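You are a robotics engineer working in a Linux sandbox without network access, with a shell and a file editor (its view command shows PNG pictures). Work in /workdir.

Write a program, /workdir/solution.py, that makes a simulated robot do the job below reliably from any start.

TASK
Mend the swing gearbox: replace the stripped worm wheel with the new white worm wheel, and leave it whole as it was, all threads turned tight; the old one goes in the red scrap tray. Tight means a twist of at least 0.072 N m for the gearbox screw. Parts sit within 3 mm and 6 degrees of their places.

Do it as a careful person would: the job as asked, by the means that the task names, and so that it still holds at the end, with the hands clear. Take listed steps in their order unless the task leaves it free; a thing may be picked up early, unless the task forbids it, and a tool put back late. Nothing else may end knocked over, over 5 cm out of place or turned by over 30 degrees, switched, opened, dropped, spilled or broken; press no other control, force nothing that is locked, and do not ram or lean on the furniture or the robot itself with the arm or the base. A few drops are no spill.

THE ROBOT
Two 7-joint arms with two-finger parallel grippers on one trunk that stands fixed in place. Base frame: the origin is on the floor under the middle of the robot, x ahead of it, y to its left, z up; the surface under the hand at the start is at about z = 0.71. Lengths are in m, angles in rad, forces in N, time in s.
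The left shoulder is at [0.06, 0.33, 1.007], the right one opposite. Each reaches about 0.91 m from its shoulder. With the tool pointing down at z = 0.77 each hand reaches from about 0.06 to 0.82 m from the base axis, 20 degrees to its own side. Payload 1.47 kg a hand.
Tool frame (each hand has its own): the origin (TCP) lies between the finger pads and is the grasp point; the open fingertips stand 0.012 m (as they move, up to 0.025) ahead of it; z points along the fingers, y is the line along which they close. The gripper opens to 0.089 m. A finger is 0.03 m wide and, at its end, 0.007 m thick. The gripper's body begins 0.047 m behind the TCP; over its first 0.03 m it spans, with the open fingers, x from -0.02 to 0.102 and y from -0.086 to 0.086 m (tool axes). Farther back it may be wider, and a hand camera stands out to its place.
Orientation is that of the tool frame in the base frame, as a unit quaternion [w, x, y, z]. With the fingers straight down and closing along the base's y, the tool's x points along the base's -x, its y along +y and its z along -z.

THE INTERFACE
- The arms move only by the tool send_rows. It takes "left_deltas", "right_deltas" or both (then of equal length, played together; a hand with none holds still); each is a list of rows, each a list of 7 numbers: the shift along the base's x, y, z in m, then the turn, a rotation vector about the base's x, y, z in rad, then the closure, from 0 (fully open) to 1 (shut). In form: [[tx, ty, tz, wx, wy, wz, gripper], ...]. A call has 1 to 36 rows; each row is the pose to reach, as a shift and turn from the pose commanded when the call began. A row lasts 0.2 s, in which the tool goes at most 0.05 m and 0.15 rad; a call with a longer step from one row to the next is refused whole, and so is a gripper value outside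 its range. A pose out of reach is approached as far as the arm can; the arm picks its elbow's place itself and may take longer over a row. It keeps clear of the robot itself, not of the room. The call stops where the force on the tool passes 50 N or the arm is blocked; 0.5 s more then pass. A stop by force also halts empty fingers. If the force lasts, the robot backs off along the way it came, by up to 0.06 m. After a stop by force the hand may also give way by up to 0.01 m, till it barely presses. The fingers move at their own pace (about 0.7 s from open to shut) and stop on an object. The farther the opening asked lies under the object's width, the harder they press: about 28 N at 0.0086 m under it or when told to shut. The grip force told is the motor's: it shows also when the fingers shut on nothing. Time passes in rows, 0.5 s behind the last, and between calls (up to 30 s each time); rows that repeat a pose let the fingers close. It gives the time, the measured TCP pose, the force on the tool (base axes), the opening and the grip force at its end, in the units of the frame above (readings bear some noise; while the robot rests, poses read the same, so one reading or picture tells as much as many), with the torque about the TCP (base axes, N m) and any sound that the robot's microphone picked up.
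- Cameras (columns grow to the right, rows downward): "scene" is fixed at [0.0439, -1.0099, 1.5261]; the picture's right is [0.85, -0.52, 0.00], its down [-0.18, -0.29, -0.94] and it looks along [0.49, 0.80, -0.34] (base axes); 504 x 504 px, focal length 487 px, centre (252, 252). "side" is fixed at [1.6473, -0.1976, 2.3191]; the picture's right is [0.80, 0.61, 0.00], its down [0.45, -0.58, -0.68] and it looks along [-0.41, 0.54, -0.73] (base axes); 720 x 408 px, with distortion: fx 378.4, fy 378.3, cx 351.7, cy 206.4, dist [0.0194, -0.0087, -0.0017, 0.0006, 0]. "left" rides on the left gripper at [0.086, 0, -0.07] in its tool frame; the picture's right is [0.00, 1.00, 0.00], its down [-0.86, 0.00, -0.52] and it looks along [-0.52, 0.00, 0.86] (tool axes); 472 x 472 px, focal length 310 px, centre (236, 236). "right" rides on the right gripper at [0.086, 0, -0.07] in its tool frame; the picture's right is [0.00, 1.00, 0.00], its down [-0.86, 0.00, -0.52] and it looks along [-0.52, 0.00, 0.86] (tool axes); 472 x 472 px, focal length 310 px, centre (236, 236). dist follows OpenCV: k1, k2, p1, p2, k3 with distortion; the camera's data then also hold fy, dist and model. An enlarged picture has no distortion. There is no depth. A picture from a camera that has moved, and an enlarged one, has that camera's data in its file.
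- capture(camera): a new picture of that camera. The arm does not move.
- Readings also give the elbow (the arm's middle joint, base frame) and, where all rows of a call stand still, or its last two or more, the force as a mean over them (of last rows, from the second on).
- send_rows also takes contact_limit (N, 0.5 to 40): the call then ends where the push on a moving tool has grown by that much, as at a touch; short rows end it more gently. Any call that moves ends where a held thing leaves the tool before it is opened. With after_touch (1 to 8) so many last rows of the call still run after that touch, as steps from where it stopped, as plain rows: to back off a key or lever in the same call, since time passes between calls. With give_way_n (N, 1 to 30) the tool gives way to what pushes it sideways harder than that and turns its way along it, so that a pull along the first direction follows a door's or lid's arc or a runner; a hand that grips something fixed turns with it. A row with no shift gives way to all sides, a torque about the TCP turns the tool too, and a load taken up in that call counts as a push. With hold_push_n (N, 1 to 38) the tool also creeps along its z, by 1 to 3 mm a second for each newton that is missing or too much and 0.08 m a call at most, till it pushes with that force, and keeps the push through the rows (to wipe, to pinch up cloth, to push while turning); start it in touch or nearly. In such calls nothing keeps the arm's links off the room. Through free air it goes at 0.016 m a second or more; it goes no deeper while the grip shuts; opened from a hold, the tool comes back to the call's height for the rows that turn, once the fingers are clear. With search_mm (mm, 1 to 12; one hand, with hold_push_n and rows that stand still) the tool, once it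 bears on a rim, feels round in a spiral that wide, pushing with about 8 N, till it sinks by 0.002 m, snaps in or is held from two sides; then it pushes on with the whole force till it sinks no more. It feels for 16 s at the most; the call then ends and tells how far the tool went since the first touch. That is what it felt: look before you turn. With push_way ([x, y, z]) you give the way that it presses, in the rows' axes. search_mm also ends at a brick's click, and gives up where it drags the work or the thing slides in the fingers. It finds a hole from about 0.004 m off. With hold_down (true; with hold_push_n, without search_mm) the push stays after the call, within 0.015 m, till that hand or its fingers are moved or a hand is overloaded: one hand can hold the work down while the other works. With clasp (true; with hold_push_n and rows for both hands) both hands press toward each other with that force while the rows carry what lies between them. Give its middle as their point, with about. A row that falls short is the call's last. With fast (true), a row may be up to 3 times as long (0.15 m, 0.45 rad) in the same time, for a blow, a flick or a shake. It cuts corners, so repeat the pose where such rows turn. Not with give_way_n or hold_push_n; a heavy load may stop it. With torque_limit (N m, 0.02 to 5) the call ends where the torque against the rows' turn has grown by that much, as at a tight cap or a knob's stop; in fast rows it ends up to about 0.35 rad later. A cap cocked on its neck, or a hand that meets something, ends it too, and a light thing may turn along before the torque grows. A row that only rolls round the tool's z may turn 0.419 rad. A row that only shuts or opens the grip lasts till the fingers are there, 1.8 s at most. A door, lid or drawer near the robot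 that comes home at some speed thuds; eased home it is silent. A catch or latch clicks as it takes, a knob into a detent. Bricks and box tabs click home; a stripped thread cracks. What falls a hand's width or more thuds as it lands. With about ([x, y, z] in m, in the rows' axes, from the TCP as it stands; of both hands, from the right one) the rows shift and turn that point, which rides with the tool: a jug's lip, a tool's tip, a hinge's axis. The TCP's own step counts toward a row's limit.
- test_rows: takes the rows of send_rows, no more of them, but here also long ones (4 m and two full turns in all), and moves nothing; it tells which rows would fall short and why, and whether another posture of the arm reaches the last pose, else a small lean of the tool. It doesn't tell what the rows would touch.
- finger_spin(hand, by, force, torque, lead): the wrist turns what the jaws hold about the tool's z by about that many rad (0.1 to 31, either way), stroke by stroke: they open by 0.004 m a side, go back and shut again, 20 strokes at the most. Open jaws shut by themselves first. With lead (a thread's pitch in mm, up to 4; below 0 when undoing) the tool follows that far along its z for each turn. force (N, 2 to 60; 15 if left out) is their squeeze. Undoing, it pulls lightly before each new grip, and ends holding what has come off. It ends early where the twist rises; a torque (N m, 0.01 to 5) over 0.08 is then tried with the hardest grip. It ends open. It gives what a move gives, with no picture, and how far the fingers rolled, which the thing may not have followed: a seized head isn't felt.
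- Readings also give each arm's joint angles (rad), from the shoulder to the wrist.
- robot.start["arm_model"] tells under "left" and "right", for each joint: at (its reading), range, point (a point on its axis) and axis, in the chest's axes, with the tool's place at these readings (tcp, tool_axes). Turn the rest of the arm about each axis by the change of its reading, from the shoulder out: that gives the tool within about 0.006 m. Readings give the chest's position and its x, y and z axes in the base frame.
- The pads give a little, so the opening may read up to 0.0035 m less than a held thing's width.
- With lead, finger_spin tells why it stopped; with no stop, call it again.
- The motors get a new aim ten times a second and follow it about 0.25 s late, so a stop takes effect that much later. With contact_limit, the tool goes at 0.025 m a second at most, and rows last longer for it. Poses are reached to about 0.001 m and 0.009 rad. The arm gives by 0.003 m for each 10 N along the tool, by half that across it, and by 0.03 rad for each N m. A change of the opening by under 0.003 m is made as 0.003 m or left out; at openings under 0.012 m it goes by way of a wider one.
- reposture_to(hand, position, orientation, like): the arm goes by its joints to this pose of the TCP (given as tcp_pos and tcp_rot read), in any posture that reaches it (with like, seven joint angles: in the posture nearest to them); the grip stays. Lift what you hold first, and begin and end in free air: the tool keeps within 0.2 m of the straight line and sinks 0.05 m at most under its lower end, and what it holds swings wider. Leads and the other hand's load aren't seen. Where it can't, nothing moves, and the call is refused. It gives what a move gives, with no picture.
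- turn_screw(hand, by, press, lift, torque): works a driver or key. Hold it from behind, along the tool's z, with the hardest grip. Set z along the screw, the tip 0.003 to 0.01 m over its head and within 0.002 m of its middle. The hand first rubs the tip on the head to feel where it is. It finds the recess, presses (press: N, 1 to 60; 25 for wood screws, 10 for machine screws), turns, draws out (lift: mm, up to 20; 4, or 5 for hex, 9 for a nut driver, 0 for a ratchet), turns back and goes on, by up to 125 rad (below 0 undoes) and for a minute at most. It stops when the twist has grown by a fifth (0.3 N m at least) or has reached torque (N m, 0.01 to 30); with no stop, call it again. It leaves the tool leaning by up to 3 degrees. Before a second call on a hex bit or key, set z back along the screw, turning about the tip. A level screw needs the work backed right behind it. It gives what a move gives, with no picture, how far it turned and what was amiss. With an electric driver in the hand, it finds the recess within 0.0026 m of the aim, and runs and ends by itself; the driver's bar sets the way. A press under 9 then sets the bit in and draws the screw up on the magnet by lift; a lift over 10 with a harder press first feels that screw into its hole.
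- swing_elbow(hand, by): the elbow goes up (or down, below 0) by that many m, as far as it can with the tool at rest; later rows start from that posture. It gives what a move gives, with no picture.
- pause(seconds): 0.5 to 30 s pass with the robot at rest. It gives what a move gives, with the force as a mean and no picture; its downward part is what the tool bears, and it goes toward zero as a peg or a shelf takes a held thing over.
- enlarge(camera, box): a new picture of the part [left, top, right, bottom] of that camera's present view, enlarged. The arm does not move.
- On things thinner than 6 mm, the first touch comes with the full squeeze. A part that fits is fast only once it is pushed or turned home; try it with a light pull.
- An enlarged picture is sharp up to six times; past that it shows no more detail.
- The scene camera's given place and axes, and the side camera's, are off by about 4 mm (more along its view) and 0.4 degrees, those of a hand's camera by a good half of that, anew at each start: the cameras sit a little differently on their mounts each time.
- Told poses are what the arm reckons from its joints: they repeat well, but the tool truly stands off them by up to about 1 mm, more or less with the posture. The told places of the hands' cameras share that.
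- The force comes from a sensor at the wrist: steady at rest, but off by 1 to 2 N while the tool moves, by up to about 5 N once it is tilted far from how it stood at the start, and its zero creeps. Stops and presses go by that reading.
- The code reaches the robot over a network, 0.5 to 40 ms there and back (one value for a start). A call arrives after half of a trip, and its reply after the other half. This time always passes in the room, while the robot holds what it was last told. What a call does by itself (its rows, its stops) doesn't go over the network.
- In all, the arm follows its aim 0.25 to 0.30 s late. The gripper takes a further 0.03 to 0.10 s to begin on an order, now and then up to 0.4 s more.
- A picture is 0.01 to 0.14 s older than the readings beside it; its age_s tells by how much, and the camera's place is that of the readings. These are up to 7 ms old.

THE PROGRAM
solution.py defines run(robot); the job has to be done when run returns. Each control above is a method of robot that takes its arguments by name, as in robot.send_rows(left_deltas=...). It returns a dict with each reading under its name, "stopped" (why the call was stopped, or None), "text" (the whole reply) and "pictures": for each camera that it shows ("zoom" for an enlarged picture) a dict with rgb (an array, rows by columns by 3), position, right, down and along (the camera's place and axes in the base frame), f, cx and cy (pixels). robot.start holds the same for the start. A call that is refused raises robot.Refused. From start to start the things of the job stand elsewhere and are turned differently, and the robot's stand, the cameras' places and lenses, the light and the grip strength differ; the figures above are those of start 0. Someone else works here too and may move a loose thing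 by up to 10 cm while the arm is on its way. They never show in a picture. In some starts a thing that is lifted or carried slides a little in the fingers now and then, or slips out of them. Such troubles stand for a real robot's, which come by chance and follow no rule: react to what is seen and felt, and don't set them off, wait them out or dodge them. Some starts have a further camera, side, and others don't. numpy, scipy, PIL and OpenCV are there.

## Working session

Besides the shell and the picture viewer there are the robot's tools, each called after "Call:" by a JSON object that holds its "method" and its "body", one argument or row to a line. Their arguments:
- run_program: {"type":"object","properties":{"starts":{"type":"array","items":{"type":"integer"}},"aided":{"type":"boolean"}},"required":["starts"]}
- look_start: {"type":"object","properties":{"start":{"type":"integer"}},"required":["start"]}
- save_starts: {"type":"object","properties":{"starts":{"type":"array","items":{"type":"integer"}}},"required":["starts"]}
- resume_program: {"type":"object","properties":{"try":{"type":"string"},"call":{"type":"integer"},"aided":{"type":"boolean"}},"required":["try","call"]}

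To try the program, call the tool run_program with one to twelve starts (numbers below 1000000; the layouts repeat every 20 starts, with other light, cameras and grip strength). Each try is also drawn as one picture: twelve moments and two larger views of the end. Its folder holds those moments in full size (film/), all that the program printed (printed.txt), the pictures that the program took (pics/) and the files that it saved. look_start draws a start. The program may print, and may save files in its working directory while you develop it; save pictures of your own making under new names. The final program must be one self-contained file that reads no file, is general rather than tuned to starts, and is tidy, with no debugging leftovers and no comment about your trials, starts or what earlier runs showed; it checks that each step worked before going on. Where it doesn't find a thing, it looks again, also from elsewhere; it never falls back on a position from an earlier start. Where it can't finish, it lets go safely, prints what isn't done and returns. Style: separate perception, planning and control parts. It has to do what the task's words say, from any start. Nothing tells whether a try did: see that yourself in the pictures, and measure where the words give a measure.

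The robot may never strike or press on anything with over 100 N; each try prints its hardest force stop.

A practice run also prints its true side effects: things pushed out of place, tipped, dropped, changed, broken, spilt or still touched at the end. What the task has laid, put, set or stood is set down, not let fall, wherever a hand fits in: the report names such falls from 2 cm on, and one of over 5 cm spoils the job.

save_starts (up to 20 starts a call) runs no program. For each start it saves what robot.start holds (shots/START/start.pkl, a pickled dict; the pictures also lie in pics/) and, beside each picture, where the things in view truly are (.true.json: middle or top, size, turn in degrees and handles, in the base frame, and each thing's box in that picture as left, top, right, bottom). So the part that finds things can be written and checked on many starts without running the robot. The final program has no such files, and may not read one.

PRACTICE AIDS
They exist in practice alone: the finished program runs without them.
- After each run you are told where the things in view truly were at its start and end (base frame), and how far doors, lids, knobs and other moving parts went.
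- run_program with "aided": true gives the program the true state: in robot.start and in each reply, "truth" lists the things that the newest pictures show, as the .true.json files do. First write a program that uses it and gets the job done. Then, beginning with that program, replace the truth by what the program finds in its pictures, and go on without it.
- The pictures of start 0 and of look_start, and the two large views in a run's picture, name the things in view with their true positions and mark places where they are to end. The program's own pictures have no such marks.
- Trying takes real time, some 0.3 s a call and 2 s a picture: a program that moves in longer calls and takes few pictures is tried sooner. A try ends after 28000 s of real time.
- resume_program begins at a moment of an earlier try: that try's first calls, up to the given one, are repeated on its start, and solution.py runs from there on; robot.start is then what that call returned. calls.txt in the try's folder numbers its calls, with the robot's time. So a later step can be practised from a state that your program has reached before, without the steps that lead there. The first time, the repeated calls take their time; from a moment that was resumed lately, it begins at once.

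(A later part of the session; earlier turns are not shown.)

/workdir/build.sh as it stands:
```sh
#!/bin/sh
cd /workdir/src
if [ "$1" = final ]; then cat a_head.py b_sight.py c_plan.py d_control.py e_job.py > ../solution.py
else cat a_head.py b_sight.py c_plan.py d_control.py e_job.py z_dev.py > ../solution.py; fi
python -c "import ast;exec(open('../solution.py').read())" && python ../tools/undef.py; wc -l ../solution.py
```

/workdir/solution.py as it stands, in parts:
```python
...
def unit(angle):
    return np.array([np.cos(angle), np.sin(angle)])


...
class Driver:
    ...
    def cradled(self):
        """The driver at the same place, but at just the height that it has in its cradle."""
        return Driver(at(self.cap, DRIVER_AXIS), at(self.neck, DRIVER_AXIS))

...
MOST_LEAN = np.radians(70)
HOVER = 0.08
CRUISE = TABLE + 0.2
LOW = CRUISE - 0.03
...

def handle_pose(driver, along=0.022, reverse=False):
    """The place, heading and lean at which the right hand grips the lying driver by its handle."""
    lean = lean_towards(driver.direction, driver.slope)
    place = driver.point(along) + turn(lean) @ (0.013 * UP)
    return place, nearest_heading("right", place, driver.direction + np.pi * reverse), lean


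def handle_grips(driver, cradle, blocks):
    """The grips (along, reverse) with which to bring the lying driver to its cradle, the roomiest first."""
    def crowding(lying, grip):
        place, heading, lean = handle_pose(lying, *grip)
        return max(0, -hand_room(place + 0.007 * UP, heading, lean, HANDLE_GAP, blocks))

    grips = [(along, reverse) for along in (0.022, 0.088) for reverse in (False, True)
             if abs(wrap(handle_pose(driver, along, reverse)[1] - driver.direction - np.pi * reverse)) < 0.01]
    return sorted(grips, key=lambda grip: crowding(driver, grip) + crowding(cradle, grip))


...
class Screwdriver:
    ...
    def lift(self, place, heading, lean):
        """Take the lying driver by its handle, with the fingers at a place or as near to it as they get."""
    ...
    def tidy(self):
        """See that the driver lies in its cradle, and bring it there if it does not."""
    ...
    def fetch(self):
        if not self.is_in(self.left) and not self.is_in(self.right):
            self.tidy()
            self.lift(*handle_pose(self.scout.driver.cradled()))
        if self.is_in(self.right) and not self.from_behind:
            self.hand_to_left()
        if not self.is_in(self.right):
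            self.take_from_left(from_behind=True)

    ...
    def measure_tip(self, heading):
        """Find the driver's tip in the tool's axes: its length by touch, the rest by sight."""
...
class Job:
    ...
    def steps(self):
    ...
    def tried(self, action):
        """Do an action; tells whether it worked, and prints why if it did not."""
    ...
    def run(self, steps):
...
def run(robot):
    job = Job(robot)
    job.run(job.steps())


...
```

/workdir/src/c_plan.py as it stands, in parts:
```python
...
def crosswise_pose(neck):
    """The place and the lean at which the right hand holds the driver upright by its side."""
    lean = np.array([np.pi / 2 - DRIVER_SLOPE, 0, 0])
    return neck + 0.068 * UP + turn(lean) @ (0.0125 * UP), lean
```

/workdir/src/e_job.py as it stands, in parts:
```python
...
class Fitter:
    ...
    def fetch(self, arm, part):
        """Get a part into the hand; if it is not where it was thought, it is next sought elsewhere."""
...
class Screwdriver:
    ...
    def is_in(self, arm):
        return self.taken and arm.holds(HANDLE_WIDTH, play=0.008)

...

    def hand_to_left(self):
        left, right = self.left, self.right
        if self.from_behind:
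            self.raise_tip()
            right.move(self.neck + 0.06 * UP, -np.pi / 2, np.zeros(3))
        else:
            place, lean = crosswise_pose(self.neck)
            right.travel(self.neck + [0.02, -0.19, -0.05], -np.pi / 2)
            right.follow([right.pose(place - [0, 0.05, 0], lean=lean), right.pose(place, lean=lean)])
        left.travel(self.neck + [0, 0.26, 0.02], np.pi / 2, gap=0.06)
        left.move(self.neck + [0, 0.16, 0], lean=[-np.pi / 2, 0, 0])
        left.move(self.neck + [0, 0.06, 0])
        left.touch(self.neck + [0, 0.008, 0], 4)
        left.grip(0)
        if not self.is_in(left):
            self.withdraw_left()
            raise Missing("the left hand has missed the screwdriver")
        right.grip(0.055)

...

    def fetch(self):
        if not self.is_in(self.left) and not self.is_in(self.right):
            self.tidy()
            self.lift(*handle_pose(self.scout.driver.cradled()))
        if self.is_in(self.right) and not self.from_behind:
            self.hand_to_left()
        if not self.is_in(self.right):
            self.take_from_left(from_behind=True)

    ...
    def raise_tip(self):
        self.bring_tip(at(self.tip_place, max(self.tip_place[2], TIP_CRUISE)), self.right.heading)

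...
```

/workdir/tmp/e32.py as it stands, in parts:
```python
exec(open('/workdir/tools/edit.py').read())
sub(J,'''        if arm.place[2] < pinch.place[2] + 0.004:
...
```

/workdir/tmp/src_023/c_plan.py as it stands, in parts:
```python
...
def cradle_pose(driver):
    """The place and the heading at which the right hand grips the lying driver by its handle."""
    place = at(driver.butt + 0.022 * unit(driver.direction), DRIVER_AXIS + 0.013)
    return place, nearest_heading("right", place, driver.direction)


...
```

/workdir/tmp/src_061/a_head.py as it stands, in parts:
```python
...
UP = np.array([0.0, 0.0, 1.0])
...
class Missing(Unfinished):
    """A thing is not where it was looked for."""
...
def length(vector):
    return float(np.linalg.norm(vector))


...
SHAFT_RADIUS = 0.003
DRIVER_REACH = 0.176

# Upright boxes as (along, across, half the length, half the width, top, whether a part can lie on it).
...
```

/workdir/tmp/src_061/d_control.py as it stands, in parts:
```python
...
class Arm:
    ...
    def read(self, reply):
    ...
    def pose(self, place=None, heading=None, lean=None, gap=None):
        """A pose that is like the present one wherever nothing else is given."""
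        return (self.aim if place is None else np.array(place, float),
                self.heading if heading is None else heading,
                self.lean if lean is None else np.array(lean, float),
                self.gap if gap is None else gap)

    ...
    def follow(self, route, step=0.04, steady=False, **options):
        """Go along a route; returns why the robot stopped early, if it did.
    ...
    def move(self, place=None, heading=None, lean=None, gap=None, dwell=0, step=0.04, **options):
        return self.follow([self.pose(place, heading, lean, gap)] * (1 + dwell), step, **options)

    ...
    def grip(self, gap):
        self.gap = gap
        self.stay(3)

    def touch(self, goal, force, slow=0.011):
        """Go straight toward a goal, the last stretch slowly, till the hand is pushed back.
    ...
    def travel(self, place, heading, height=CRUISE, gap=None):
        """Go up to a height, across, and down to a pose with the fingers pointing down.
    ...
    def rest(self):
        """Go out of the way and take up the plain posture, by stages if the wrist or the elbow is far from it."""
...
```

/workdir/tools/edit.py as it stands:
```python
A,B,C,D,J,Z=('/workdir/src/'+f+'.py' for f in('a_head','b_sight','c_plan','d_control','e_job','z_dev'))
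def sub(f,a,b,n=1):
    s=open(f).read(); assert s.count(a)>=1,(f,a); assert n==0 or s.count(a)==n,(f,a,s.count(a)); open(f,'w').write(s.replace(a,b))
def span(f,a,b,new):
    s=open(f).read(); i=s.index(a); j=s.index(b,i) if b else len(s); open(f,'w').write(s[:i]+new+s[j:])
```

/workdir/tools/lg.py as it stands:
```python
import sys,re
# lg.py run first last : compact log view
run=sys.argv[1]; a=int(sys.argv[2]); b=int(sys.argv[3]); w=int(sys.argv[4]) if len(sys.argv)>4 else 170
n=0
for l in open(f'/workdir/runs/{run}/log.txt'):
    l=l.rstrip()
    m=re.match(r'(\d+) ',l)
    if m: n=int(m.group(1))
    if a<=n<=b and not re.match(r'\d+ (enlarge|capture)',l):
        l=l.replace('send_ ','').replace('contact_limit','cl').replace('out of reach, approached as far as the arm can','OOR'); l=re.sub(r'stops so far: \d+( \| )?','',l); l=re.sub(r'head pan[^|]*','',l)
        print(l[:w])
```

```bash
cd /workdir && python tools/lg.py 063_start406 530 600 170 | grep -v "find_" | grep -v "^>> tighten>tighten" | cut -c1-150 | head -90; grep -h "## measure_tip" runs/0[4-6]*/log.txt | awk '{print $NF}' | tr -d ']' | awk '{printf "%.3f\n",$1}' | sort | uniq -c
```

```text
530 1097 repos r 0.3299 -0.4195 1.0002 h-0.325 F 0.8 0.0 0.4 Tz -0.03 o 0.0 J -0.3 -0.0 -0.0 1.3 0.01
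## spin ((1, -1, 8), {0: 0.4, 1: 0.5, 2: 5.0})
>> run_down>sight>inspect>sight_gearbox>sight>travel
531 1100 r 0.5007 -0.1562 0.9147 h1.557 F 1.1 -0.1 0.8 Tz -0.01 o 0.0 J 0.3 0.1 -0.0 1.0 -1.17 n=13
>> run_down>sight>inspect>sight_gearbox>sight
## truth screws [0.47, -0.139, 0.773] 0 [0.471, -0.079, 0.773] 0 [0.532, -0.14, 0.778] 0
## STEP 17 after call 532
>> run_down>spin>close_in>sight>inspect>sight_gearbox>sight>travel
533 1102 r 0.4996 -0.1585 0.9142 h1.554 F 0.7 -0.2 0.3 Tz -0.02 o 0.0 J 0.3 0.1 -0.0 1.0 -1.17 n=3
>> run_down>spin>close_in>sight>inspect>sight_gearbox>sight
>> run_down>spin>close_in>travel
535 1106 r 0.5319 -0.1406 0.862 h-0.784 F 0.8 -0.3 0.2 Tz -0.02 o 0.0149 J 0.4 0.0 -0.0 0.9 1.17 n=10
536 1108 r 0.5317 -0.1403 0.8191 h-0.781 F 0.8 -0.1 0.4 Tz -0.03 o 0.0149 J 0.4 0.0 -0.0 0.7 1.17 n=2 cl=8
>> run_down>spin>close_in>touch
537 1110 r 0.5319 -0.1404 0.8019 h-0.781 F 0.6 -0.4 1.0 Tz -0.03 o 0.0149 J 0.4 0.0 -0.0 0.7 1.17 n=8 cl=3 stopped in row 8 (right hand): touch
>> run_down>spin
538 1111 r 0.5319 -0.1404 0.8019 h-0.781 F 0.5 -0.5 0.7 Tz -0.02 o 0.0149 J 0.4 0.0 -0.0 0.7 1.17 n=1
>> run_down>spin>stroke
539 1117 r 0.5313 -0.1391 0.8021 h-1.875 F -0.2 2.8 0.5 Tz -0.03 o 0.0089 J 0.6 -0.2 0.1 0.7 2.18 n=22
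540 1123 r 0.5314 -0.139 0.8019 h-1.872 F 0.7 2.7 0.4 Tz -0.03 o 0.0092 J 0.6 -0.2 0.1 0.7 2.18 n=24
541 1129 r 0.5313 -0.139 0.8022 h-1.872 F -1.2 3.8 0.5 Tz -0.01 o 0.0089 J 0.6 -0.2 0.1 0.7 2.18 n=24
542 1136 r 0.531 -0.1394 0.8019 h-1.872 F -1.6 1.4 0.4 Tz -0.03 o 0.0092 J 0.6 -0.2 0.1 0.7 2.18 n=24
543 1142 r 0.5309 -0.1389 0.8024 h-1.876 F -1.8 1.8 0.6 Tz -0.01 o 0.0089 J 0.6 -0.2 0.1 0.7 2.18 n=24
544 1149 r 0.5309 -0.1388 0.8025 h-1.872 F -1.2 1.9 0.3 Tz -0.04 o 0.0089 J 0.6 -0.2 0.1 0.7 2.17 n=24
545 1155 r 0.531 -0.1387 0.8024 h-1.872 F -1.3 1.7 0.4 Tz -0.03 o 0.0089 J 0.6 -0.2 0.1 0.7 2.17 n=24
546 1161 r 0.5309 -0.1388 0.8021 h-1.872 F -1.6 1.6 0.5 Tz -0.02 o 0.0089 J 0.6 -0.2 0.1 0.7 2.17 n=24
>> run_down>spin>grip>stay
547 1162 r 0.5317 -0.1399 0.8022 h-1.872 F 0.9 -0.3 0.1 Tz -0.02 o 0.0157 J 0.6 -0.2 0.1 0.7 2.18 n=3
>> run_down>spin>rise
548 1163 r 0.5308 -0.1401 0.8184 h-1.872 F 0.8 -0.4 0.2 Tz -0.03 o 0.0157 J 0.6 -0.2 0.1 0.7 2.19 n=1
>> run_down>spin>grip>stay
549 1165 r 0.5311 -0.14 0.8188 h-1.872 F 0.7 -0.4 0.3 Tz -0.03 o 0.0 J 0.6 -0.2 0.1 0.7 2.19 n=3
>> run_down>spin>touch
550 1167 r 0.5317 -0.1398 0.8053 h-1.867 F 0.7 -0.5 0.9 Tz -0.01 o 0.0 J 0.6 -0.2 0.1 0.7 2.17 n=8 cl=2 stopped in row 8 (right hand): touch
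>> run_down>spin>rest>rise
551 1168 r 0.5316 -0.1408 0.9097 h-1.867 F 0.7 -0.3 -0.1 Tz -0.03 o 0.0 J 0.6 -0.2 0.1 1.0 2.21 n=3
>> run_down>spin>rest
552 1171 r 0.3307 -0.42 0.9992 h-1.819 F 0.9 -0.4 0.3 Tz -0.03 o 0.0 J 0.3 -0.5 -0.3 1.3 1.82 n=9
>> run_down>spin>rest>reposture>arrange
553 1175 repos r 0.3298 -0.4206 1.0001 h-0.325 F 0.9 -0.3 0.2 Tz -0.03 o 0.0 J -0.3 -0.0 -0.0 1.3 0.01
## spin ((2, -1, 8), {0: 0.4, 1: 0.5, 2: 0.4})
>> run_down>sight>inspect>sight_gearbox>sight>travel
554 1178 r 0.5001 -0.1565 0.9146 h1.559 F 0.8 -0.7 0.4 Tz -0.01 o 0.0 J 0.3 0.1 -0.0 1.0 -1.18 n=13
>> run_down>sight>inspect>sight_gearbox>sight
## truth pedestal fan motor [0.501, -0.06, 0.766] -91.0 0
## truth screws [0.469, -0.139, 0.773] 0 [0.47, -0.079, 0.773] 0 [0.531, -0.14, 0.773] 0
## STEP 18 after call 555
>> tighten>inspect>sight_gearbox>sight>travel
556 1180 r 0.5001 -0.1577 0.9144 h1.548 F 0.8 -0.3 0.1 Tz -0.02 o 0.0 J 0.3 0.1 -0.0 1.0 -1.17 n=3
>> tighten>inspect>sight_gearbox>sight
>> tighten>fetch>tidy>locate_driver>sight_driver>travel
558 1184 r 0.482 -0.2925 0.9999 h0.231 F 0.8 -0.2 0.5 Tz -0.01 o 0.0 J 0.2 -0.1 -0.0 1.2 -0.13 n=9
>> tighten>fetch>tidy>locate_driver>sight_driver
>> tighten>fetch>tidy>locate_driver>sight_driver>travel
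560 1186 r 0.4547 -0.1751 0.9994 h0.233 F 0.8 -0.5 0.3 Tz -0.02 o 0.0 J 0.3 0.1 0.0 1.2 0.13 n=5
>> tighten>fetch>tidy>locate_driver>sight_driver
## crossing [ 0.4695 -0.1972 0.7452]
## crossing [ 0.4688 -0.2764 0.7406]
>> tighten>fetch>lift>travel
562 1188 r 0.4698 -0.2061 0.8799 h-1.578 F 0.8 -0.6 0.6 Tz -0.02 o 0.0516 J 0.1 0.2 0.0 0.8 1.87 n=9
563 1192 r 0.4689 -0.2059 0.7915 h-1.576 F 1.0 -0.5 0.3 Tz -0.03 o 0.0516 J 0.1 0.2 -0.1 0.6 1.92 n=3 cl=8
>> tighten>fetch>lift
564 1193 r 0.4701 -0.206 0.7918 h-1.576 F 0.7 -0.5 0.3 Tz -0.02 o 0.0516 J 0.1 0.2 -0.1 0.6 1.92 n=1 cl=8
>> tighten>fetch>lift>touch
565 1198 r 0.4698 -0.2057 0.7463 h-1.586 F 0.9 -0.5 0.3 Tz -0.02 o 0.0516 J 0.1 0.1 -0.1 0.4 1.96 n=14 cl=4
>> tighten>fetch>lift>grip>stay
566 1199 r 0.4697 -0.2056 0.7463 h-1.585 F 1.5 -0.3 0.3 Tz 0.03 o 0.0332 J 0.1 0.2 -0.1 0.4 1.95 n=3
>> tighten>fetch>lift>rise
567 1201 r 0.4687 -0.2054 0.7858 h-1.586 F 0.8 -0.4 -0.8 Tz -0.01 o 0.0332 J 0.1 0.2 -0.1 0.5 1.92 n=5
>> tighten>fetch>hand_to_left>travel
568 1204 r 0.4695 -0.2945 0.95 h-1.568 F 0.8 -0.3 -0.4 Tz -0.02 o 0.0332 J 0.0 0.1 0.0 1.0 1.64 n=13
>> tighten>fetch>hand_to_left
569 1207 r 0.4493 -0.1164 1.0681 h-1.585 F 0.9 -0.6 -0.1 Tz 0.12 o 0.0332 J 0.1 -0.2 1.5 1.6 0.84 n=13
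>> tighten>fetch>hand_to_left>travel
570 1211 l 0.4488 0.1566 1.0202 h1.571 F 0.1 0.1 0.5 Tz -0.04 o 0.0599 J -0.5 0.8 0.2 1.3 1.83 n=11
>> tighten>fetch>hand_to_left
571 1214 l 0.4495 0.0569 0.9995 h1.106 F 0.3 0.2 -2.1 Tz -0.09 o 0.0599 J -0.3 0.4 1.6 1.5 0.62 n=12
572 1215 l 0.4496 -0.044 1.0001 h-1.250 F 0.6 0.0 -2.2 Tz -0.12 o 0.0599 J -0.1 0.5 1.8 1.3 0.6 n=3
>> tighten>fetch>hand_to_left>touch
573 1218 l 0.4491 -0.0959 0.9997 h-0.785 F 0.2 0.2 -1.9 Tz -0.07 o 0.0599 J -0.1 0.6 1.9 1.2 0.57 n=9 cl=4
>> tighten>fetch>hand_to_left>grip>stay
574 1220 l 0.449 -0.096 0.9998 h-0.785 F 0.1 -0.6 -1.9 Tz 0.16 o 0.0284 J -0.1 0.6 1.9 1.2 0.57 n=3
575 1221 r 0.4493 -0.1165 1.0681 h-1.570 F 0.8 -0.9 0.8 Tz 0.11 o 0.0551 J 0.1 -0.2 1.5 1.6 0.84 n=3
>> tighten>fetch>take_from_left
576 1225 r 0.4492 -0.104 1.0596 h-1.572 F 0.8 -0.6 0.3 Tz -0.02 o 0.0551 J 0.2 0.3 0.0 1.4 2.07 n=13
>> tighten>fetch>take_from_left>grip>stay
577 1226 r 0.449 -0.104 1.0597 h-1.572 F 0.5 -0.6 0.4 Tz -0.01 o 0.0335 J 0.2 0.3 0.0 1.4 2.07 n=3
>> tighten>fetch>take_from_left>withdraw_left>grip>stay
578 1228 l 0.4491 -0.0959 0.9995 h0.000 F 0.6 -0.1 -2.0 Tz -0.12 o 0.0599 J -0.1 0.6 1.9 1.2 0.57 n=3
>> tighten>fetch>take_from_left>withdraw_left
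     14 0.000
      3 0.177
     19 0.178
     27 0.179
     24 0.180
     10 0.181
      2 0.182
      2 0.207
```

```bash
cd /workdir && python tools/lg.py 063_start406 578 620 170 | grep -v "find_" | grep -v "^>>" | cut -c1-140; grep -h "## measure_tip" runs/*/log.txt | tr -d '[]' | awk '{printf "%.3f\n",$5}' | sort | uniq -c | tr '\n' ' '
```

```text
578 1228 l 0.4491 -0.0959 0.9995 h0.000 F 0.6 -0.1 -2.0 Tz -0.12 o 0.0599 J -0.1 0.6 1.9 1.2 0.57 n=3
579 1230 l 0.4496 0.055 0.9998 h0.000 F 0.3 -0.4 -1.9 Tz -0.09 o 0.0599 J -0.3 0.4 1.6 1.5 0.62 n=4
580 1230 l 0.4494 0.0558 0.9999 h0.000 F 0.8 -0.2 -2.2 Tz -0.15 o 0.0599 J -0.3 0.4 1.6 1.5 0.62 n=1
581 1234 l 0.3303 0.4496 1.0008 h1.576 F 0.3 -0.7 0.5 Tz -0.04 o 0.0599 J -0.8 0.3 0.2 1.3 0.98 n=12
582 1236 repos l 0.3299 0.4495 1.0001 h0.419 F 0.4 0.1 0.2 Tz -0.04 o 0.0599 J -0.4 -0.0 -0.0 1.3 0.01
583 1236 r 0.449 -0.1039 1.0594 h-1.572 F 0.7 -0.3 0.3 Tz -0.01 o 0.0335 J 0.2 0.3 0.0 1.4 2.07 n=1
584 1242 r 0.5032 -0.2847 1.0107 h1.951 F 0.9 -0.5 0.3 Tz -0.03 o 0.0335 J 0.2 -0.1 -0.0 1.2 -1.84 n=26
585 1243 r 0.5037 -0.2844 0.9244 h1.951 F 0.6 -0.6 0.5 Tz -0.03 o 0.0313 J 0.2 -0.1 -0.0 1.0 -1.84 n=4
586 1244 r 0.5038 -0.2845 0.9245 h1.951 F 0.6 -0.6 0.2 Tz -0.02 o 0.0248 J 0.2 -0.1 -0.0 1.0 -1.84 n=14 cl=2 stopped in row 1 (right hand): 
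587 1245 r 0.4955 -0.2655 0.9542 h1.951 F 0.8 -0.7 -0.6 Tz -0.02 o 0.0248 J 0.2 -0.0 -0.0 1.1 -1.8 n=2
## truth blue screwdriver [0.496, -0.264, 0.85] 103.0 84
## measure_tip [0.0011 0.0025 0.2072]
589 1246 r 0.4951 -0.2656 1.0413 h1.951 F 0.8 -0.8 -0.8 Tz -0.01 o 0.0248 J 0.2 -0.0 -0.0 1.3 -1.8 n=3
590 1248 r 0.469 -0.0801 1.0418 h1.951 F 0.9 -0.5 -0.7 Tz -0.03 o 0.0248 J 0.4 0.2 -0.0 1.3 -1.4 n=5
591 1249 r 0.4687 -0.0806 1.0178 h1.951 F 0.7 -0.4 -0.6 Tz -0.02 o 0.0248 J 0.4 0.2 -0.0 1.2 -1.4 n=2
## truth blue screwdriver [0.47, -0.079, 0.914] 102.0 84
593 1250 r 0.4679 -0.081 0.9943 h1.951 F 0.7 -0.6 -0.3 Tz -0.02 o 0.0248 J 0.4 0.2 -0.0 1.2 -1.4 n=1
594 1274 turn_ r 0.4667 -0.0801 0.984 h0.348 F 1.0 -0.6 0.9 Tz -0.02 o 0.0248 J 0.4 0.2 0.0 1.1 0.2 by=60 press=17 lift=4 torque=0.12 turned
595 1275 r 0.4672 -0.0792 0.9839 h0.348 F -1.6 -2.0 15.7 Tz -0.03 o 0.0248 J 0.4 0.2 0.0 1.1 0.2 n=5 hold_push_n=17
596 1276 r 0.4683 -0.0783 0.9839 h0.251 F -1.5 -1.8 15.9 Tz 0.03 o 0.0248 J 0.4 0.2 0.0 1.1 0.3 n=2
597 1277 r 0.4682 -0.0792 0.9839 h0.154 F -1.3 -1.7 15.8 Tz 0.13 o 0.0248 J 0.4 0.2 0.0 1.1 0.39 n=2
598 1278 r 0.4682 -0.0787 0.9839 h0.052 F -1.2 -1.6 15.7 Tz 0.2 o 0.0248 J 0.4 0.2 0.0 1.1 0.5 n=2
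599 1279 r 0.4683 -0.0787 0.9839 h0.090 F -1.3 -1.5 15.8 Tz -0.06 o 0.0248 J 0.4 0.2 0.0 1.1 0.46 n=1
600 1280 r 0.4679 -0.0777 0.9924 h0.090 F 0.9 -0.6 -0.6 Tz -0.01 o 0.0248 J 0.4 0.2 -0.0 1.2 0.47 n=1
## tighten True
601 1281 r 0.4699 -0.0776 1.043 h0.100 F 0.9 -0.7 -0.4 Tz -0.02 o 0.0248 J 0.4 0.2 0.0 1.3 0.45 n=2
602 1284 r 0.5026 -0.286 1.0427 h1.842 F 0.7 -0.2 -0.5 Tz -0.01 o 0.0248 J 0.2 -0.1 -0.0 1.3 -1.73 n=13
603 1286 r 0.5015 -0.2846 0.9549 h1.842 F 0.8 -0.5 -0.5 Tz -0.02 o 0.0248 J 0.2 -0.1 -0.0 1.1 -1.73 n=4
604 1289 r 0.5003 -0.287 0.9243 h1.842 F 0.7 -0.8 0.8 Tz -0.02 o 0.0248 J 0.2 -0.1 -0.0 1.0 -1.74 n=14 cl=2 stopped in row 9 (right hand): t
605 1290 r 0.4962 -0.2677 0.9852 h1.840 F 0.9 -0.7 -0.6 Tz -0.01 o 0.0248 J 0.2 -0.1 -0.0 1.1 -1.69 n=3
## truth blue screwdriver [0.497, -0.267, 0.881] 96.0 84
## measure_tip [0.0002 0.0018 0.207 ]
607 1291 r 0.4964 -0.2674 1.0415 h1.840 F 1.0 -0.6 -0.7 Tz -0.02 o 0.0243 J 0.2 -0.1 -0.0 1.3 -1.69 n=2
608 1292 r 0.4671 -0.1391 1.0422 h1.837 F 0.9 -0.7 -0.5 Tz 0.0 o 0.0243 J 0.3 0.1 0.0 1.3 -1.41 n=4
609 1293 r 0.4663 -0.1396 1.0176 h1.837 F 0.8 -0.6 -0.3 Tz -0.02 o 0.0243 J 0.3 0.1 0.0 1.2 -1.41 n=2
## truth blue screwdriver [0.468, -0.139, 0.914] 96.0 85
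611 1294 r 0.4671 -0.1392 0.9937 h1.837 F 0.5 -0.9 -0.7 Tz -0.02 o 0.0243 J 0.3 0.1 0.0 1.2 -1.41 n=1
612 1319 turn_ r 0.466 -0.1384 0.9839 h-0.851 F 1.0 -0.2 1.6 Tz -0.03 o 0.0243 J 0.2 0.2 0.0 1.1 1.28 by=60 press=17 lift=4 torque=0.12 turn
613 1320 r 0.4676 -0.1378 0.9838 h-0.851 F -1.8 -1.5 16.2 Tz -0.03 o 0.0243 J 0.2 0.2 0.0 1.1 1.28 n=5 hold_push_n=17
614 1322 r 0.4687 -0.1368 0.9836 h-0.943 F -1.6 -1.7 16.6 Tz 0.07 o 0.0243 J 0.2 0.2 0.0 1.1 1.37 n=2
615 1322 r 0.4679 -0.1373 0.9838 h-1.047 F -1.4 -1.8 16.0 Tz 0.15 o 0.0243 J 0.2 0.2 0.0 1.1 1.48 n=2
616 1323 r 0.4683 -0.1371 0.9838 h-1.002 F -1.5 -1.3 15.9 Tz -0.06 o 0.0243 J 0.2 0.2 0.0 1.1 1.43 n=1
617 1324 r 0.4694 -0.1359 0.9929 h-0.999 F 0.9 -0.4 -0.5 Tz -0.02 o 0.0243 J 0.2 0.2 0.0 1.2 1.44 n=1
## tighten True
618 1325 r 0.4679 -0.1374 1.0419 h-1.002 F 1.0 -0.5 -0.5 Tz -0.02 o 0.0243 J 0.2 0.2 0.0 1.3 1.43 n=2
619 1330 r 0.5023 -0.2866 1.0427 h1.776 F 0.6 -0.3 -0.4 Tz -0.02 o 0.0243 J 0.2 -0.1 -0.0 1.3 -1.67 n=20
620 1331 r 0.5012 -0.2859 0.955 h1.783 F 0.9 -0.5 -0.3 Tz -0.02 o 0.0243 J 0.2 -0.1 -0.0 1.1 -1.68 n=4
      6 0.000       1 0.174       4 0.175       1 0.176       7 0.177      39 0.178      66 0.179      48 0.180      13 0.181       2 0.182       3 0.207 
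```

```bash
cd /workdir && python tools/lg.py 063_start407 560 740 170 | grep "truth blue\|truth gear board\|TROUBLE\|measure_tip \|## tighten" | cut -c1-140 | uniq
```

```text
## tighten True
## TROUBLE what the right hand held has slipped from it
## truth blue screwdriver [0.608, -0.23, 0.82] 123.0 87
## TROUBLE what the right hand held has slipped from it
## truth blue screwdriver [0.516, -0.257, 0.725] 15.0 135
## truth blue screwdriver [0.518, -0.256, 0.727] 14.0 131
## truth blue screwdriver [0.518, -0.256, 0.722] 15.0 137
## truth blue screwdriver [0.566, -0.244, 0.728] -94.0 136
## TROUBLE the fingers did not find the screwdriver
## truth gear board [0.618, -0.24, 0.721] -90.0 0
## TROUBLE the fingers did not find the screwdriver
## truth blue screwdriver [0.571, -0.244, 0.728] -94.0 137
## truth blue screwdriver [0.598, -0.217, 0.881] -27.0 87
## truth gear board [0.623, -0.242, 0.721] -92.0 0
## measure_tip [0.0051 0.0006 0.1817]
## truth blue screwdriver [0.474, -0.084, 0.914] -26.0 87
## tighten True
## TROUBLE what the right hand held has slipped from it
## truth blue screwdriver [0.551, -0.248, 0.804] 65.0 94
## truth blue screwdriver [0.545, -0.267, 0.783] 67.0 96
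## truth blue screwdriver [0.497, -0.259, 0.725] 53.0 79
## truth blue screwdriver [0.578, -0.242, 0.732] -92.0 115
```

```bash
cd /workdir && cat > tmp/e33.py <<'EOF'
exec(open('/workdir/tools/edit.py').read())
sub(A,'DRIVER_REACH = 0.176\n','DRIVER_REACH = 0.179\nNECK_TO_TIP = 0.119\n')
span(J,'    def hand_to_left(self):','    def fetch(self):\n        if not self.is_in','''    def advance_left(self):
        left = self.left
        left.travel(self.neck + [0, 0.26, 0.02], np.pi / 2, gap=0 if self.is_in(left) else 0.06)
        left.move(self.neck + [0, 0.16, 0], lean=[-np.pi / 2, 0, 0])
        left.move(self.neck + [0, 0.06, 0])
        left.touch(self.neck + [0, 0.008, 0], 4)

    def withdraw_left(self):
        self.left.grip(0.06)
        self.left.move(self.neck + [0, 0.16, 0])
        self.left.rest()

    def hand_to_left(self):
        left, right = self.left, self.right
        if self.from_behind:
            self.raise_tip()
            right.move(self.neck + (self.tip[2] - NECK_TO_TIP) * UP, -np.pi / 2, np.zeros(3))
        else:
            place, lean = crosswise_pose(self.neck)
            right.travel(self.neck + [0.02, -0.19, -0.05], -np.pi / 2)
            right.follow([right.pose(place - [0, 0.05, 0], lean=lean), right.pose(place, lean=lean)])
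        self.advance_left()
        left.grip(0)
        if not self.is_in(left):
            self.withdraw_left()
            raise Missing("the left hand has missed the screwdriver")
        right.grip(0.055)

    def take_from_left(self, from_behind):
        """Take the handle with the right hand; it tries lower down too, for the driver may have slid."""
        right = self.right
        behind = self.neck + (DRIVER_REACH - NECK_TO_TIP) * UP, np.zeros(3)
        place, lean = behind if from_behind else crosswise_pose(self.neck)
        for lower in (0, 0.017):
            right.move(place - lower * UP, -np.pi / 2, lean, 0.055, dwell=2)
            if length(self.left.aim - self.neck) > 0.07:
                self.advance_left()
            right.grip(0)
            if self.is_in(right):
                self.from_behind, self.tip = from_behind, DRIVER_REACH * UP
                self.withdraw_left()
                return
            right.grip(0.055)
        raise Missing("the right hand has missed the screwdriver")

''')
EOF
python tmp/e33.py; ./build.sh; cat tools/dev.sh
```

```text
undefined [] unused ['persistent_id', 'persistent_load']
2503 ../solution.py
#!/bin/sh
# dev.sh run step[,first] [stop] [experiment file]: build solution.py for a resume
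cd /workdir; ./build.sh | grep -v solution.py
{ echo "RESUME=('$1',$2)"; [ -n "$3" ] && echo "STOP_AFTER=$3"; [ -n "$4" ] && cat $4; } >> solution.py
grep "STEP ${2%%,*} " runs/$1/log.txt
```

```bash
cd /workdir && cat > tmp/x14.py <<'EOF'
def experiment(job,robot):
    job.run(job.steps()[:1]); d=job.driver; r=job.right
    def shallow():
        d.tidy(); d.lift(*handle_pose(job.scout.driver.cradled())); d.hand_to_left()
        r.move(d.neck+0.09*UP,lean=np.zeros(3),dwell=2); r.grip(0); d.from_behind=True; d.withdraw_left()
    # unmeasured shallow grip
    shallow(); print('a',job.tried(d.put_down),robot.n)
    # measured shallow grip
    shallow(); d.tip=0.205*UP; d.measure_tip(1.5); print(d.tip); print('b',job.tried(d.put_down),robot.n)
    # both hands rest between
    d.tidy(); d.lift(*handle_pose(job.scout.driver.cradled())); d.hand_to_left()
    job.left.rest(); r.rest(); print('c',job.tried(d.fetch),robot.n); d.measure_tip(1.5); print(d.tip)
    d.hand_to_left(); job.left.rest(); r.rest(); print('d',job.tried(d.put_down),robot.n)
    print('tidy',job.tried(d.tidy)); r.rest()
    return True
EOF
./build.sh; cat tmp/x14.py >> solution.py
```

```text
undefined [] unused ['persistent_id', 'persistent_load']
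2503 ../solution.py
```

Call:
{"method": "run_program", "body": {
  "starts": [406,401,411],
  "aided": true
}}

```text
start 406: the program ran to its end; ended at 177 s after 97 calls; force stops 0; side effects: none; picture: runs/064_start406/film.png
truly, at the start (base frame, m): pedestal fan motor middle [0.503, -0.058, 0.766], turned -91.0 degrees; white worm wheel middle [0.524, -0.291, 0.736], turned 8.0 degrees; black gearbox cover middle [0.502, -0.108, 0.788], turned -91.0 degrees; gearbox screw middle [0.472, -0.077, 0.773], turned -91.0 degrees; gearbox screw middle [0.47, -0.137, 0.773], turned -91.0 degrees; gearbox screw middle [0.532, -0.138, 0.773], turned -91.0 degrees; cream pull knob middle [0.502, -0.108, 0.823], turned -91.0 degrees; gear scrap top [0.525, 0.121, 0.714], turned -87.0 degrees; red scrap tray middle [0.525, 0.121, 0.722], turned -87.0 degrees; gearbox leaflet middle [0.706, -0.048, 0.844], turned -90.0 degrees; blue screwdriver middle [0.467, -0.29, 0.733], turned -90.0 degrees; gear board middle [0.515, -0.29, 0.721], turned -90.0 degrees; copper wire middle [0.63, 0.383, 0.718]
truly, at the end (base frame, m): pedestal fan motor middle [0.503, -0.058, 0.766], turned -91.0 degrees; white worm wheel middle [0.527, -0.293, 0.736], turned 7.0 degrees; black gearbox cover middle [0.502, -0.108, 0.788], turned -91.0 degrees; gearbox screw middle [0.472, -0.077, 0.773], turned -91.0 degrees; gearbox screw middle [0.47, -0.137, 0.773], turned -91.0 degrees; gearbox screw middle [0.532, -0.138, 0.773], turned -91.0 degrees; cream pull knob middle [0.502, -0.108, 0.823], turned -91.0 degrees; gear scrap top [0.525, 0.121, 0.714], turned -87.0 degrees; blue screwdriver middle [0.469, -0.305, 0.733], turned -93.0 degrees; gear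 board middle [0.517, -0.291, 0.721], turned -91.0 degrees; gearbox leaflet middle [0.706, -0.048, 0.844], turned -90.0 degrees; lower motor cover middle [0.45, -0.19, 0.449], turned -90.0 degrees; motor nest middle [0.45, -0.19, 0.44], turned -90.0 degrees; red scrap tray middle [0.525, 0.121, 0.722], turned -87.0 degrees; copper wire middle [0.63, 0.383, 0.718]; wire spool middle [0.35, 0.844, 0.785], turned -90.0 degrees
The gearbox is mended.
a True 87
CRASH Missing('the fingers did not find the screwdriver') 97 experiment>shallow>lift>grip>stay
calls 97 cpu 4

start 401: the program ran to its end; ended at 181 s after 99 calls; force stops 0; side effects: none; picture: runs/064_start401/film.png
truly, at the start (base frame, m): pedestal fan motor middle [0.665, 0.045, 0.766], turned -90.0 degrees; white worm wheel middle [0.717, -0.14, 0.736], turned 73.0 degrees; black gearbox cover middle [0.665, -0.005, 0.788], turned -90.0 degrees; gearbox screw middle [0.634, 0.025, 0.773], turned -90.0 degrees; gearbox screw middle [0.634, -0.035, 0.773], turned -90.0 degrees; gearbox screw middle [0.696, -0.035, 0.773], turned -90.0 degrees; cream pull knob middle [0.665, -0.005, 0.823], turned -90.0 degrees; gear scrap top [0.676, 0.24, 0.714], turned -76.0 degrees; blue screwdriver middle [0.612, -0.187, 0.733], turned -88.0 degrees; gear board middle [0.66, -0.186, 0.721], turned -88.0 degrees; red scrap tray middle [0.676, 0.24, 0.722], turned -76.0 degrees
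truly, at the end (base frame, m): pedestal fan motor middle [0.665, 0.045, 0.766], turned -90.0 degrees; white worm wheel middle [0.717, -0.14, 0.736], turned 73.0 degrees; black gearbox cover middle [0.665, -0.005, 0.788], turned -90.0 degrees; gearbox screw middle [0.634, 0.025, 0.773], turned -90.0 degrees; gearbox screw middle [0.634, -0.035, 0.773], turned -90.0 degrees; gearbox screw middle [0.696, -0.035, 0.773], turned -90.0 degrees; cream pull knob middle [0.665, -0.005, 0.823], turned -90.0 degrees; gear scrap top [0.676, 0.24, 0.714], turned -76.0 degrees; blue screwdriver middle [0.61, -0.2, 0.733], turned -88.0 degrees; gear board middle [0.66, -0.186, 0.721], turned -88.0 degrees; gearbox leaflet middle [0.856, 0.052, 0.844], turned -90.0 degrees; red scrap tray middle [0.676, 0.24, 0.722], turned -76.0 degrees
The gearbox is mended.
a True 89
CRASH Missing('the fingers did not find the screwdriver') 99 experiment>shallow>lift>grip>stay
calls 99 cpu 5

start 411: the program ran to its end; ended at 178 s after 97 calls; force stops 0; side effects: none; picture: runs/064_start411/film.png
truly, at the start (base frame, m): pedestal fan motor middle [0.432, -0.104, 0.766], turned -136.0 degrees; white worm wheel middle [0.582, -0.362, 0.737], turned -90.0 degrees; black gearbox cover middle [0.396, -0.138, 0.788], turned -136.0 degrees; gearbox screw middle [0.396, -0.095, 0.773], turned -136.0 degrees; gearbox screw middle [0.353, -0.137, 0.773], turned -136.0 degrees; gearbox screw middle [0.396, -0.182, 0.773], turned -136.0 degrees; cream pull knob middle [0.396, -0.138, 0.823], turned -136.0 degrees; gear scrap top [0.514, 0.107, 0.714], turned -83.0 degrees; blue screwdriver middle [0.467, -0.34, 0.733], turned -90.0 degrees; gear board middle [0.515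, -0.34, 0.721], turned -90.0 degrees; red scrap tray middle [0.514, 0.107, 0.722], turned -83.0 degrees; gearbox leaflet middle [0.706, -0.098, 0.844], turned -90.0 degrees
truly, at the end (base frame, m): pedestal fan motor middle [0.432, -0.104, 0.766], turned -136.0 degrees; white worm wheel middle [0.584, -0.364, 0.737], turned -90.0 degrees; black gearbox cover middle [0.396, -0.138, 0.788], turned -136.0 degrees; gearbox screw middle [0.396, -0.095, 0.773], turned -136.0 degrees; gearbox screw middle [0.353, -0.137, 0.773], turned -136.0 degrees; gearbox screw middle [0.396, -0.182, 0.773], turned -136.0 degrees; cream pull knob middle [0.396, -0.138, 0.823], turned -136.0 degrees; gear scrap top [0.514, 0.107, 0.714], turned -83.0 degrees; blue screwdriver middle [0.467, -0.354, 0.733], turned -91.0 degrees; gear board middle [0.518, -0.341, 0.721], turned -91.0 degrees; gearbox leaflet middle [0.706, -0.098, 0.844], turned -90.0 degrees; red scrap tray middle [0.514, 0.107, 0.722], turned -83.0 degrees; wire spool middle [0.35, 0.794, 0.785], turned -90.0 degrees; copper wire middle [0.63, 0.333, 0.718]
The gearbox is mended.
a True 87
CRASH Missing('the fingers did not find the screwdriver') 97 experiment>shallow>lift>grip>stay
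calls 97 cpu 4
```

```bash
cd /workdir && cat > tmp/e34.py <<'EOF'
exec(open('/workdir/tools/edit.py').read())
sub(C,'def handle_pose(driver, along=0.022, reverse=False):','def handle_pose(driver, along=BUTT_GRIP, reverse=False):')
sub(C,'for along in (0.022, 0.088)','for along in (BUTT_GRIP, NECK_GRIP)')
sub(C,'HOVER = 0.08\n','BUTT_GRIP, NECK_GRIP = 0.022, 0.088\nHOVER = 0.08\n')
sub(C,'def handle_grips(driver','''def cradle_pose(driver, cradle):
    """The pose for gripping the driver in its cradle: behind the handle's rest, even if it lies too far forward."""
    forward = (driver.butt - cradle.butt) @ unit(cradle.direction)
    return handle_pose(driver.cradled(), BUTT_GRIP - max(0, forward - 0.002))


def handle_grips(driver''')
sub(J,'self.lift(*handle_pose(self.scout.driver.cradled()))','self.lift(*cradle_pose(self.scout.driver, self.scout.cradle))')
EOF
python tmp/e34.py; sed -i 's/handle_pose(job.scout.driver.cradled())/cradle_pose(job.scout.driver,job.scout.cradle)/' tmp/x14.py; ./build.sh; cat tmp/x14.py >> solution.py;  python tools/lg.py 063_start407 596 632 170 | grep -v "^>>\|crossing\|find_" | grep -v " l 0.3" | cut -c1-140
```

```text
undefined [] unused ['persistent_id', 'persistent_load']
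2510 ../solution.py
596 1285 r 0.5692 -0.2226 0.7439 h-1.582 F 0.2 -0.9 0.7 Tz 0.0 o 0.0304 J 0.2 -0.0 0.0 0.6 1.78 n=16 cl=3 stopped in row 15 (right hand): to
597 1286 r 0.5692 -0.2226 0.7439 h-1.582 F 0.2 -0.8 0.6 Tz -0.01 o 0.052 J 0.2 -0.0 0.0 0.6 1.78 n=3
598 1288 r 0.5686 -0.2231 0.9103 h-1.582 F 0.3 -0.8 0.4 Tz -0.01 o 0.052 J 0.2 -0.0 0.0 1.0 1.78 n=5
599 1290 r 0.5862 -0.2425 1.0011 h0.277 F 0.5 -0.6 0.7 Tz -0.01 o 0.052 J 0.0 0.1 -0.0 1.2 -0.09 n=9
## truth blue screwdriver [0.566, -0.244, 0.728] -94.0 136
601 1292 r 0.5531 -0.1263 1.0008 h0.279 F 0.6 -0.6 0.6 Tz -0.01 o 0.052 J 0.2 0.2 -0.0 1.2 0.14 n=5
603 1294 r 0.5723 -0.1617 0.8804 h-1.593 F 0.6 -0.7 0.8 Tz 0.0 o 0.052 J 0.3 0.0 -0.0 0.9 1.92 n=9
604 1298 r 0.5712 -0.1619 0.7914 h-1.593 F 0.1 -0.7 0.7 Tz -0.01 o 0.052 J 0.3 0.0 -0.0 0.7 1.92 n=3 cl=8
605 1299 r 0.5712 -0.1618 0.7919 h-1.591 F 0.1 -0.9 0.7 Tz -0.01 o 0.052 J 0.3 0.0 -0.0 0.7 1.92 n=1 cl=8
606 1303 r 0.5719 -0.1615 0.7472 h-1.591 F 0.5 -0.8 0.8 Tz 0.0 o 0.052 J 0.3 0.0 -0.0 0.6 1.92 n=14 cl=4
607 1305 r 0.5713 -0.1613 0.7471 h-1.591 F 0.4 -0.6 0.5 Tz -0.06 o 0.0428 J 0.3 0.0 -0.0 0.6 1.92 n=3
608 1306 r 0.5714 -0.1613 0.747 h-1.593 F 0.4 -0.6 0.5 Tz 0.0 o 0.0524 J 0.3 0.0 -0.0 0.6 1.92 n=3
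## TROUBLE the fingers did not find the screwdriver
## truth gear board [0.618, -0.24, 0.721] -90.0 0
612 1308 r 0.5714 -0.1613 0.747 h-1.593 F 0.6 -0.5 0.6 Tz 0.0 o 0.0524 J 0.3 0.0 -0.0 0.6 1.92 n=3
616 1312 r 0.5708 -0.162 0.9106 h-1.593 F 0.2 -0.7 0.5 Tz -0.01 o 0.0524 J 0.3 0.0 -0.0 1.0 1.91 n=5
617 1316 r 0.331 -0.4197 1.0003 h-1.592 F 0.5 -0.5 0.6 Tz -0.01 o 0.0524 J 0.0 -0.3 -0.2 1.3 1.45 n=10
618 1319 repos r 0.3304 -0.4199 0.9998 h-0.323 F 0.4 -0.7 0.5 Tz -0.01 o 0.0524 J -0.3 -0.0 -0.0 1.3 0.01
619 1322 r 0.5027 -0.0989 0.9156 h1.615 F 0.3 -0.5 0.5 Tz 0.0 o 0.0524 J 0.3 0.2 -0.0 1.0 -1.11 n=14
621 1326 r 0.5867 -0.2481 1.0004 h0.267 F 0.4 -0.9 0.5 Tz -0.01 o 0.0524 J 0.2 -0.0 0.0 1.2 -0.12 n=9
623 1328 r 0.5549 -0.1319 1.0012 h0.269 F 0.3 -0.7 0.4 Tz 0.0 o 0.0524 J 0.3 0.0 -0.0 1.2 0.12 n=5
625 1330 r 0.5743 -0.1611 0.8808 h-1.591 F 0.6 -0.7 0.8 Tz -0.01 o 0.0524 J 0.4 -0.1 0.0 0.9 1.88 n=9
626 1334 r 0.5741 -0.1613 0.792 h-1.588 F 0.6 -0.6 0.5 Tz -0.01 o 0.0524 J 0.4 -0.1 0.1 0.7 1.86 n=3 cl=8
627 1335 r 0.574 -0.1614 0.7918 h-1.588 F 0.5 -0.6 0.5 Tz -0.01 o 0.0524 J 0.4 -0.1 0.1 0.7 1.86 n=1 cl=8
628 1339 r 0.574 -0.1613 0.7476 h-1.588 F 0.3 -0.5 0.5 Tz -0.01 o 0.0524 J 0.4 -0.1 0.1 0.6 1.85 n=14 cl=4
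629 1342 r 0.5743 -0.1613 0.7473 h-1.591 F 0.0 -0.7 0.8 Tz -0.06 o 0.0428 J 0.4 -0.1 0.1 0.6 1.85 n=3
630 1343 r 0.5743 -0.1611 0.7474 h-1.591 F 0.5 -0.8 0.4 Tz -0.01 o 0.0524 J 0.4 -0.1 0.1 0.6 1.85 n=3
## TROUBLE the fingers did not find the screwdriver
## truth blue screwdriver [0.571, -0.244, 0.728] -94.0 137
```

Call:
{"method": "run_program", "body": {
  "starts": [406,401,411],
  "aided": true
}}

```text
start 406: the program ran to its end; ended at 222 s after 116 calls; force stops 0; side effects: none; picture: runs/065_start406/film.png
truly, at the start (base frame, m): pedestal fan motor middle [0.503, -0.058, 0.766], turned -91.0 degrees; white worm wheel middle [0.524, -0.291, 0.736], turned 8.0 degrees; black gearbox cover middle [0.502, -0.108, 0.788], turned -91.0 degrees; gearbox screw middle [0.472, -0.077, 0.773], turned -91.0 degrees; gearbox screw middle [0.47, -0.137, 0.773], turned -91.0 degrees; gearbox screw middle [0.532, -0.138, 0.773], turned -91.0 degrees; cream pull knob middle [0.502, -0.108, 0.823], turned -91.0 degrees; gear scrap top [0.525, 0.121, 0.714], turned -87.0 degrees; red scrap tray middle [0.525, 0.121, 0.722], turned -87.0 degrees; gearbox leaflet middle [0.706, -0.048, 0.844], turned -90.0 degrees; blue screwdriver middle [0.467, -0.29, 0.733], turned -90.0 degrees; gear board middle [0.515, -0.29, 0.721], turned -90.0 degrees; copper wire middle [0.63, 0.383, 0.718]
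truly, at the end (base frame, m): pedestal fan motor middle [0.503, -0.058, 0.766], turned -91.0 degrees; white worm wheel middle [0.525, -0.291, 0.736], turned 8.0 degrees; black gearbox cover middle [0.502, -0.108, 0.788], turned -91.0 degrees; gearbox screw middle [0.472, -0.077, 0.773], turned -91.0 degrees; gearbox screw middle [0.47, -0.137, 0.773], turned -91.0 degrees; gearbox screw middle [0.532, -0.138, 0.773], turned -91.0 degrees; cream pull knob middle [0.502, -0.108, 0.823], turned -91.0 degrees; gear scrap top [0.525, 0.121, 0.714], turned -87.0 degrees; gear board middle [0.516, -0.29, 0.721], turned -90.0 degrees; blue screwdriver middle [0.48, -0.084, 0.789], turned -159.0 degrees; gearbox leaflet middle [0.706, -0.048, 0.844], turned -90.0 degrees; copper wire middle [0.63, 0.383, 0.718]; wire spool middle [0.35, 0.844, 0.785], turned -90.0 degrees
The gearbox is mended.
a True 87
CRASH Unfinished("the screwdriver's tip is not to be felt") 116 experiment>measure_tip>touch
calls 116 cpu 5

start 401: the program ran to its end; ended at 224 s after 118 calls; force stops 0; side effects: gear driver on the floor; picture: runs/065_start401/film.png
truly, at the start (base frame, m): pedestal fan motor middle [0.665, 0.045, 0.766], turned -90.0 degrees; white worm wheel middle [0.717, -0.14, 0.736], turned 73.0 degrees; black gearbox cover middle [0.665, -0.005, 0.788], turned -90.0 degrees; gearbox screw middle [0.634, 0.025, 0.773], turned -90.0 degrees; gearbox screw middle [0.634, -0.035, 0.773], turned -90.0 degrees; gearbox screw middle [0.696, -0.035, 0.773], turned -90.0 degrees; cream pull knob middle [0.665, -0.005, 0.823], turned -90.0 degrees; gear scrap top [0.676, 0.24, 0.714], turned -76.0 degrees; blue screwdriver middle [0.612, -0.187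, 0.733], turned -88.0 degrees; gear board middle [0.66, -0.186, 0.721], turned -88.0 degrees; red scrap tray middle [0.676, 0.24, 0.722], turned -76.0 degrees
truly, at the end (base frame, m): pedestal fan motor middle [0.665, 0.045, 0.766], turned -90.0 degrees; white worm wheel middle [0.718, -0.14, 0.736], turned 73.0 degrees; black gearbox cover middle [0.665, -0.005, 0.788], turned -90.0 degrees; gearbox screw middle [0.634, 0.025, 0.773], turned -90.0 degrees; gearbox screw middle [0.634, -0.035, 0.773], turned -90.0 degrees; gearbox screw middle [0.696, -0.035, 0.773], turned -90.0 degrees; cream pull knob middle [0.665, -0.005, 0.823], turned -90.0 degrees; gear scrap top [0.676, 0.24, 0.714], turned -76.0 degrees; gear board middle [0.66, -0.186, 0.721], turned -88.0 degrees; gearbox leaflet middle [0.856, 0.052, 0.844], turned -90.0 degrees
The gearbox is mended.
a True 89
CRASH Unfinished("the screwdriver's tip is not to be felt") 118 experiment>measure_tip>touch
calls 118 cpu 5

start 411: the program ran to its end; ended at 220 s after 116 calls; force stops 0; side effects: none; picture: runs/065_start411/film.png
truly, at the start (base frame, m): pedestal fan motor middle [0.432, -0.104, 0.766], turned -136.0 degrees; white worm wheel middle [0.582, -0.362, 0.737], turned -90.0 degrees; black gearbox cover middle [0.396, -0.138, 0.788], turned -136.0 degrees; gearbox screw middle [0.396, -0.095, 0.773], turned -136.0 degrees; gearbox screw middle [0.353, -0.137, 0.773], turned -136.0 degrees; gearbox screw middle [0.396, -0.182, 0.773], turned -136.0 degrees; cream pull knob middle [0.396, -0.138, 0.823], turned -136.0 degrees; gear scrap top [0.514, 0.107, 0.714], turned -83.0 degrees; blue screwdriver middle [0.467, -0.34, 0.733], turned -90.0 degrees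; gear board middle [0.515, -0.34, 0.721], turned -90.0 degrees; red scrap tray middle [0.514, 0.107, 0.722], turned -83.0 degrees; gearbox leaflet middle [0.706, -0.098, 0.844], turned -90.0 degrees
truly, at the end (base frame, m): pedestal fan motor middle [0.432, -0.104, 0.766], turned -136.0 degrees; white worm wheel middle [0.582, -0.362, 0.737], turned -90.0 degrees; black gearbox cover middle [0.396, -0.138, 0.788], turned -136.0 degrees; gearbox screw middle [0.396, -0.095, 0.773], turned -136.0 degrees; gearbox screw middle [0.353, -0.137, 0.773], turned -136.0 degrees; gearbox screw middle [0.396, -0.182, 0.773], turned -136.0 degrees; cream pull knob middle [0.396, -0.138, 0.823], turned -136.0 degrees; gear scrap top [0.514, 0.107, 0.714], turned -83.0 degrees; gear board middle [0.515, -0.34, 0.721], turned -90.0 degrees; blue screwdriver middle [0.539, -0.109, 0.718], turned -121.0 degrees; gearbox leaflet middle [0.708, -0.098, 0.844], turned -90.0 degrees; wire spool middle [0.35, 0.794, 0.785], turned -90.0 degrees; copper wire middle [0.63, 0.333, 0.718]
The gearbox is mended.
a True 87
CRASH Unfinished("the screwdriver's tip is not to be felt") 116 experiment>measure_tip>touch
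calls 116 cpu 5
```

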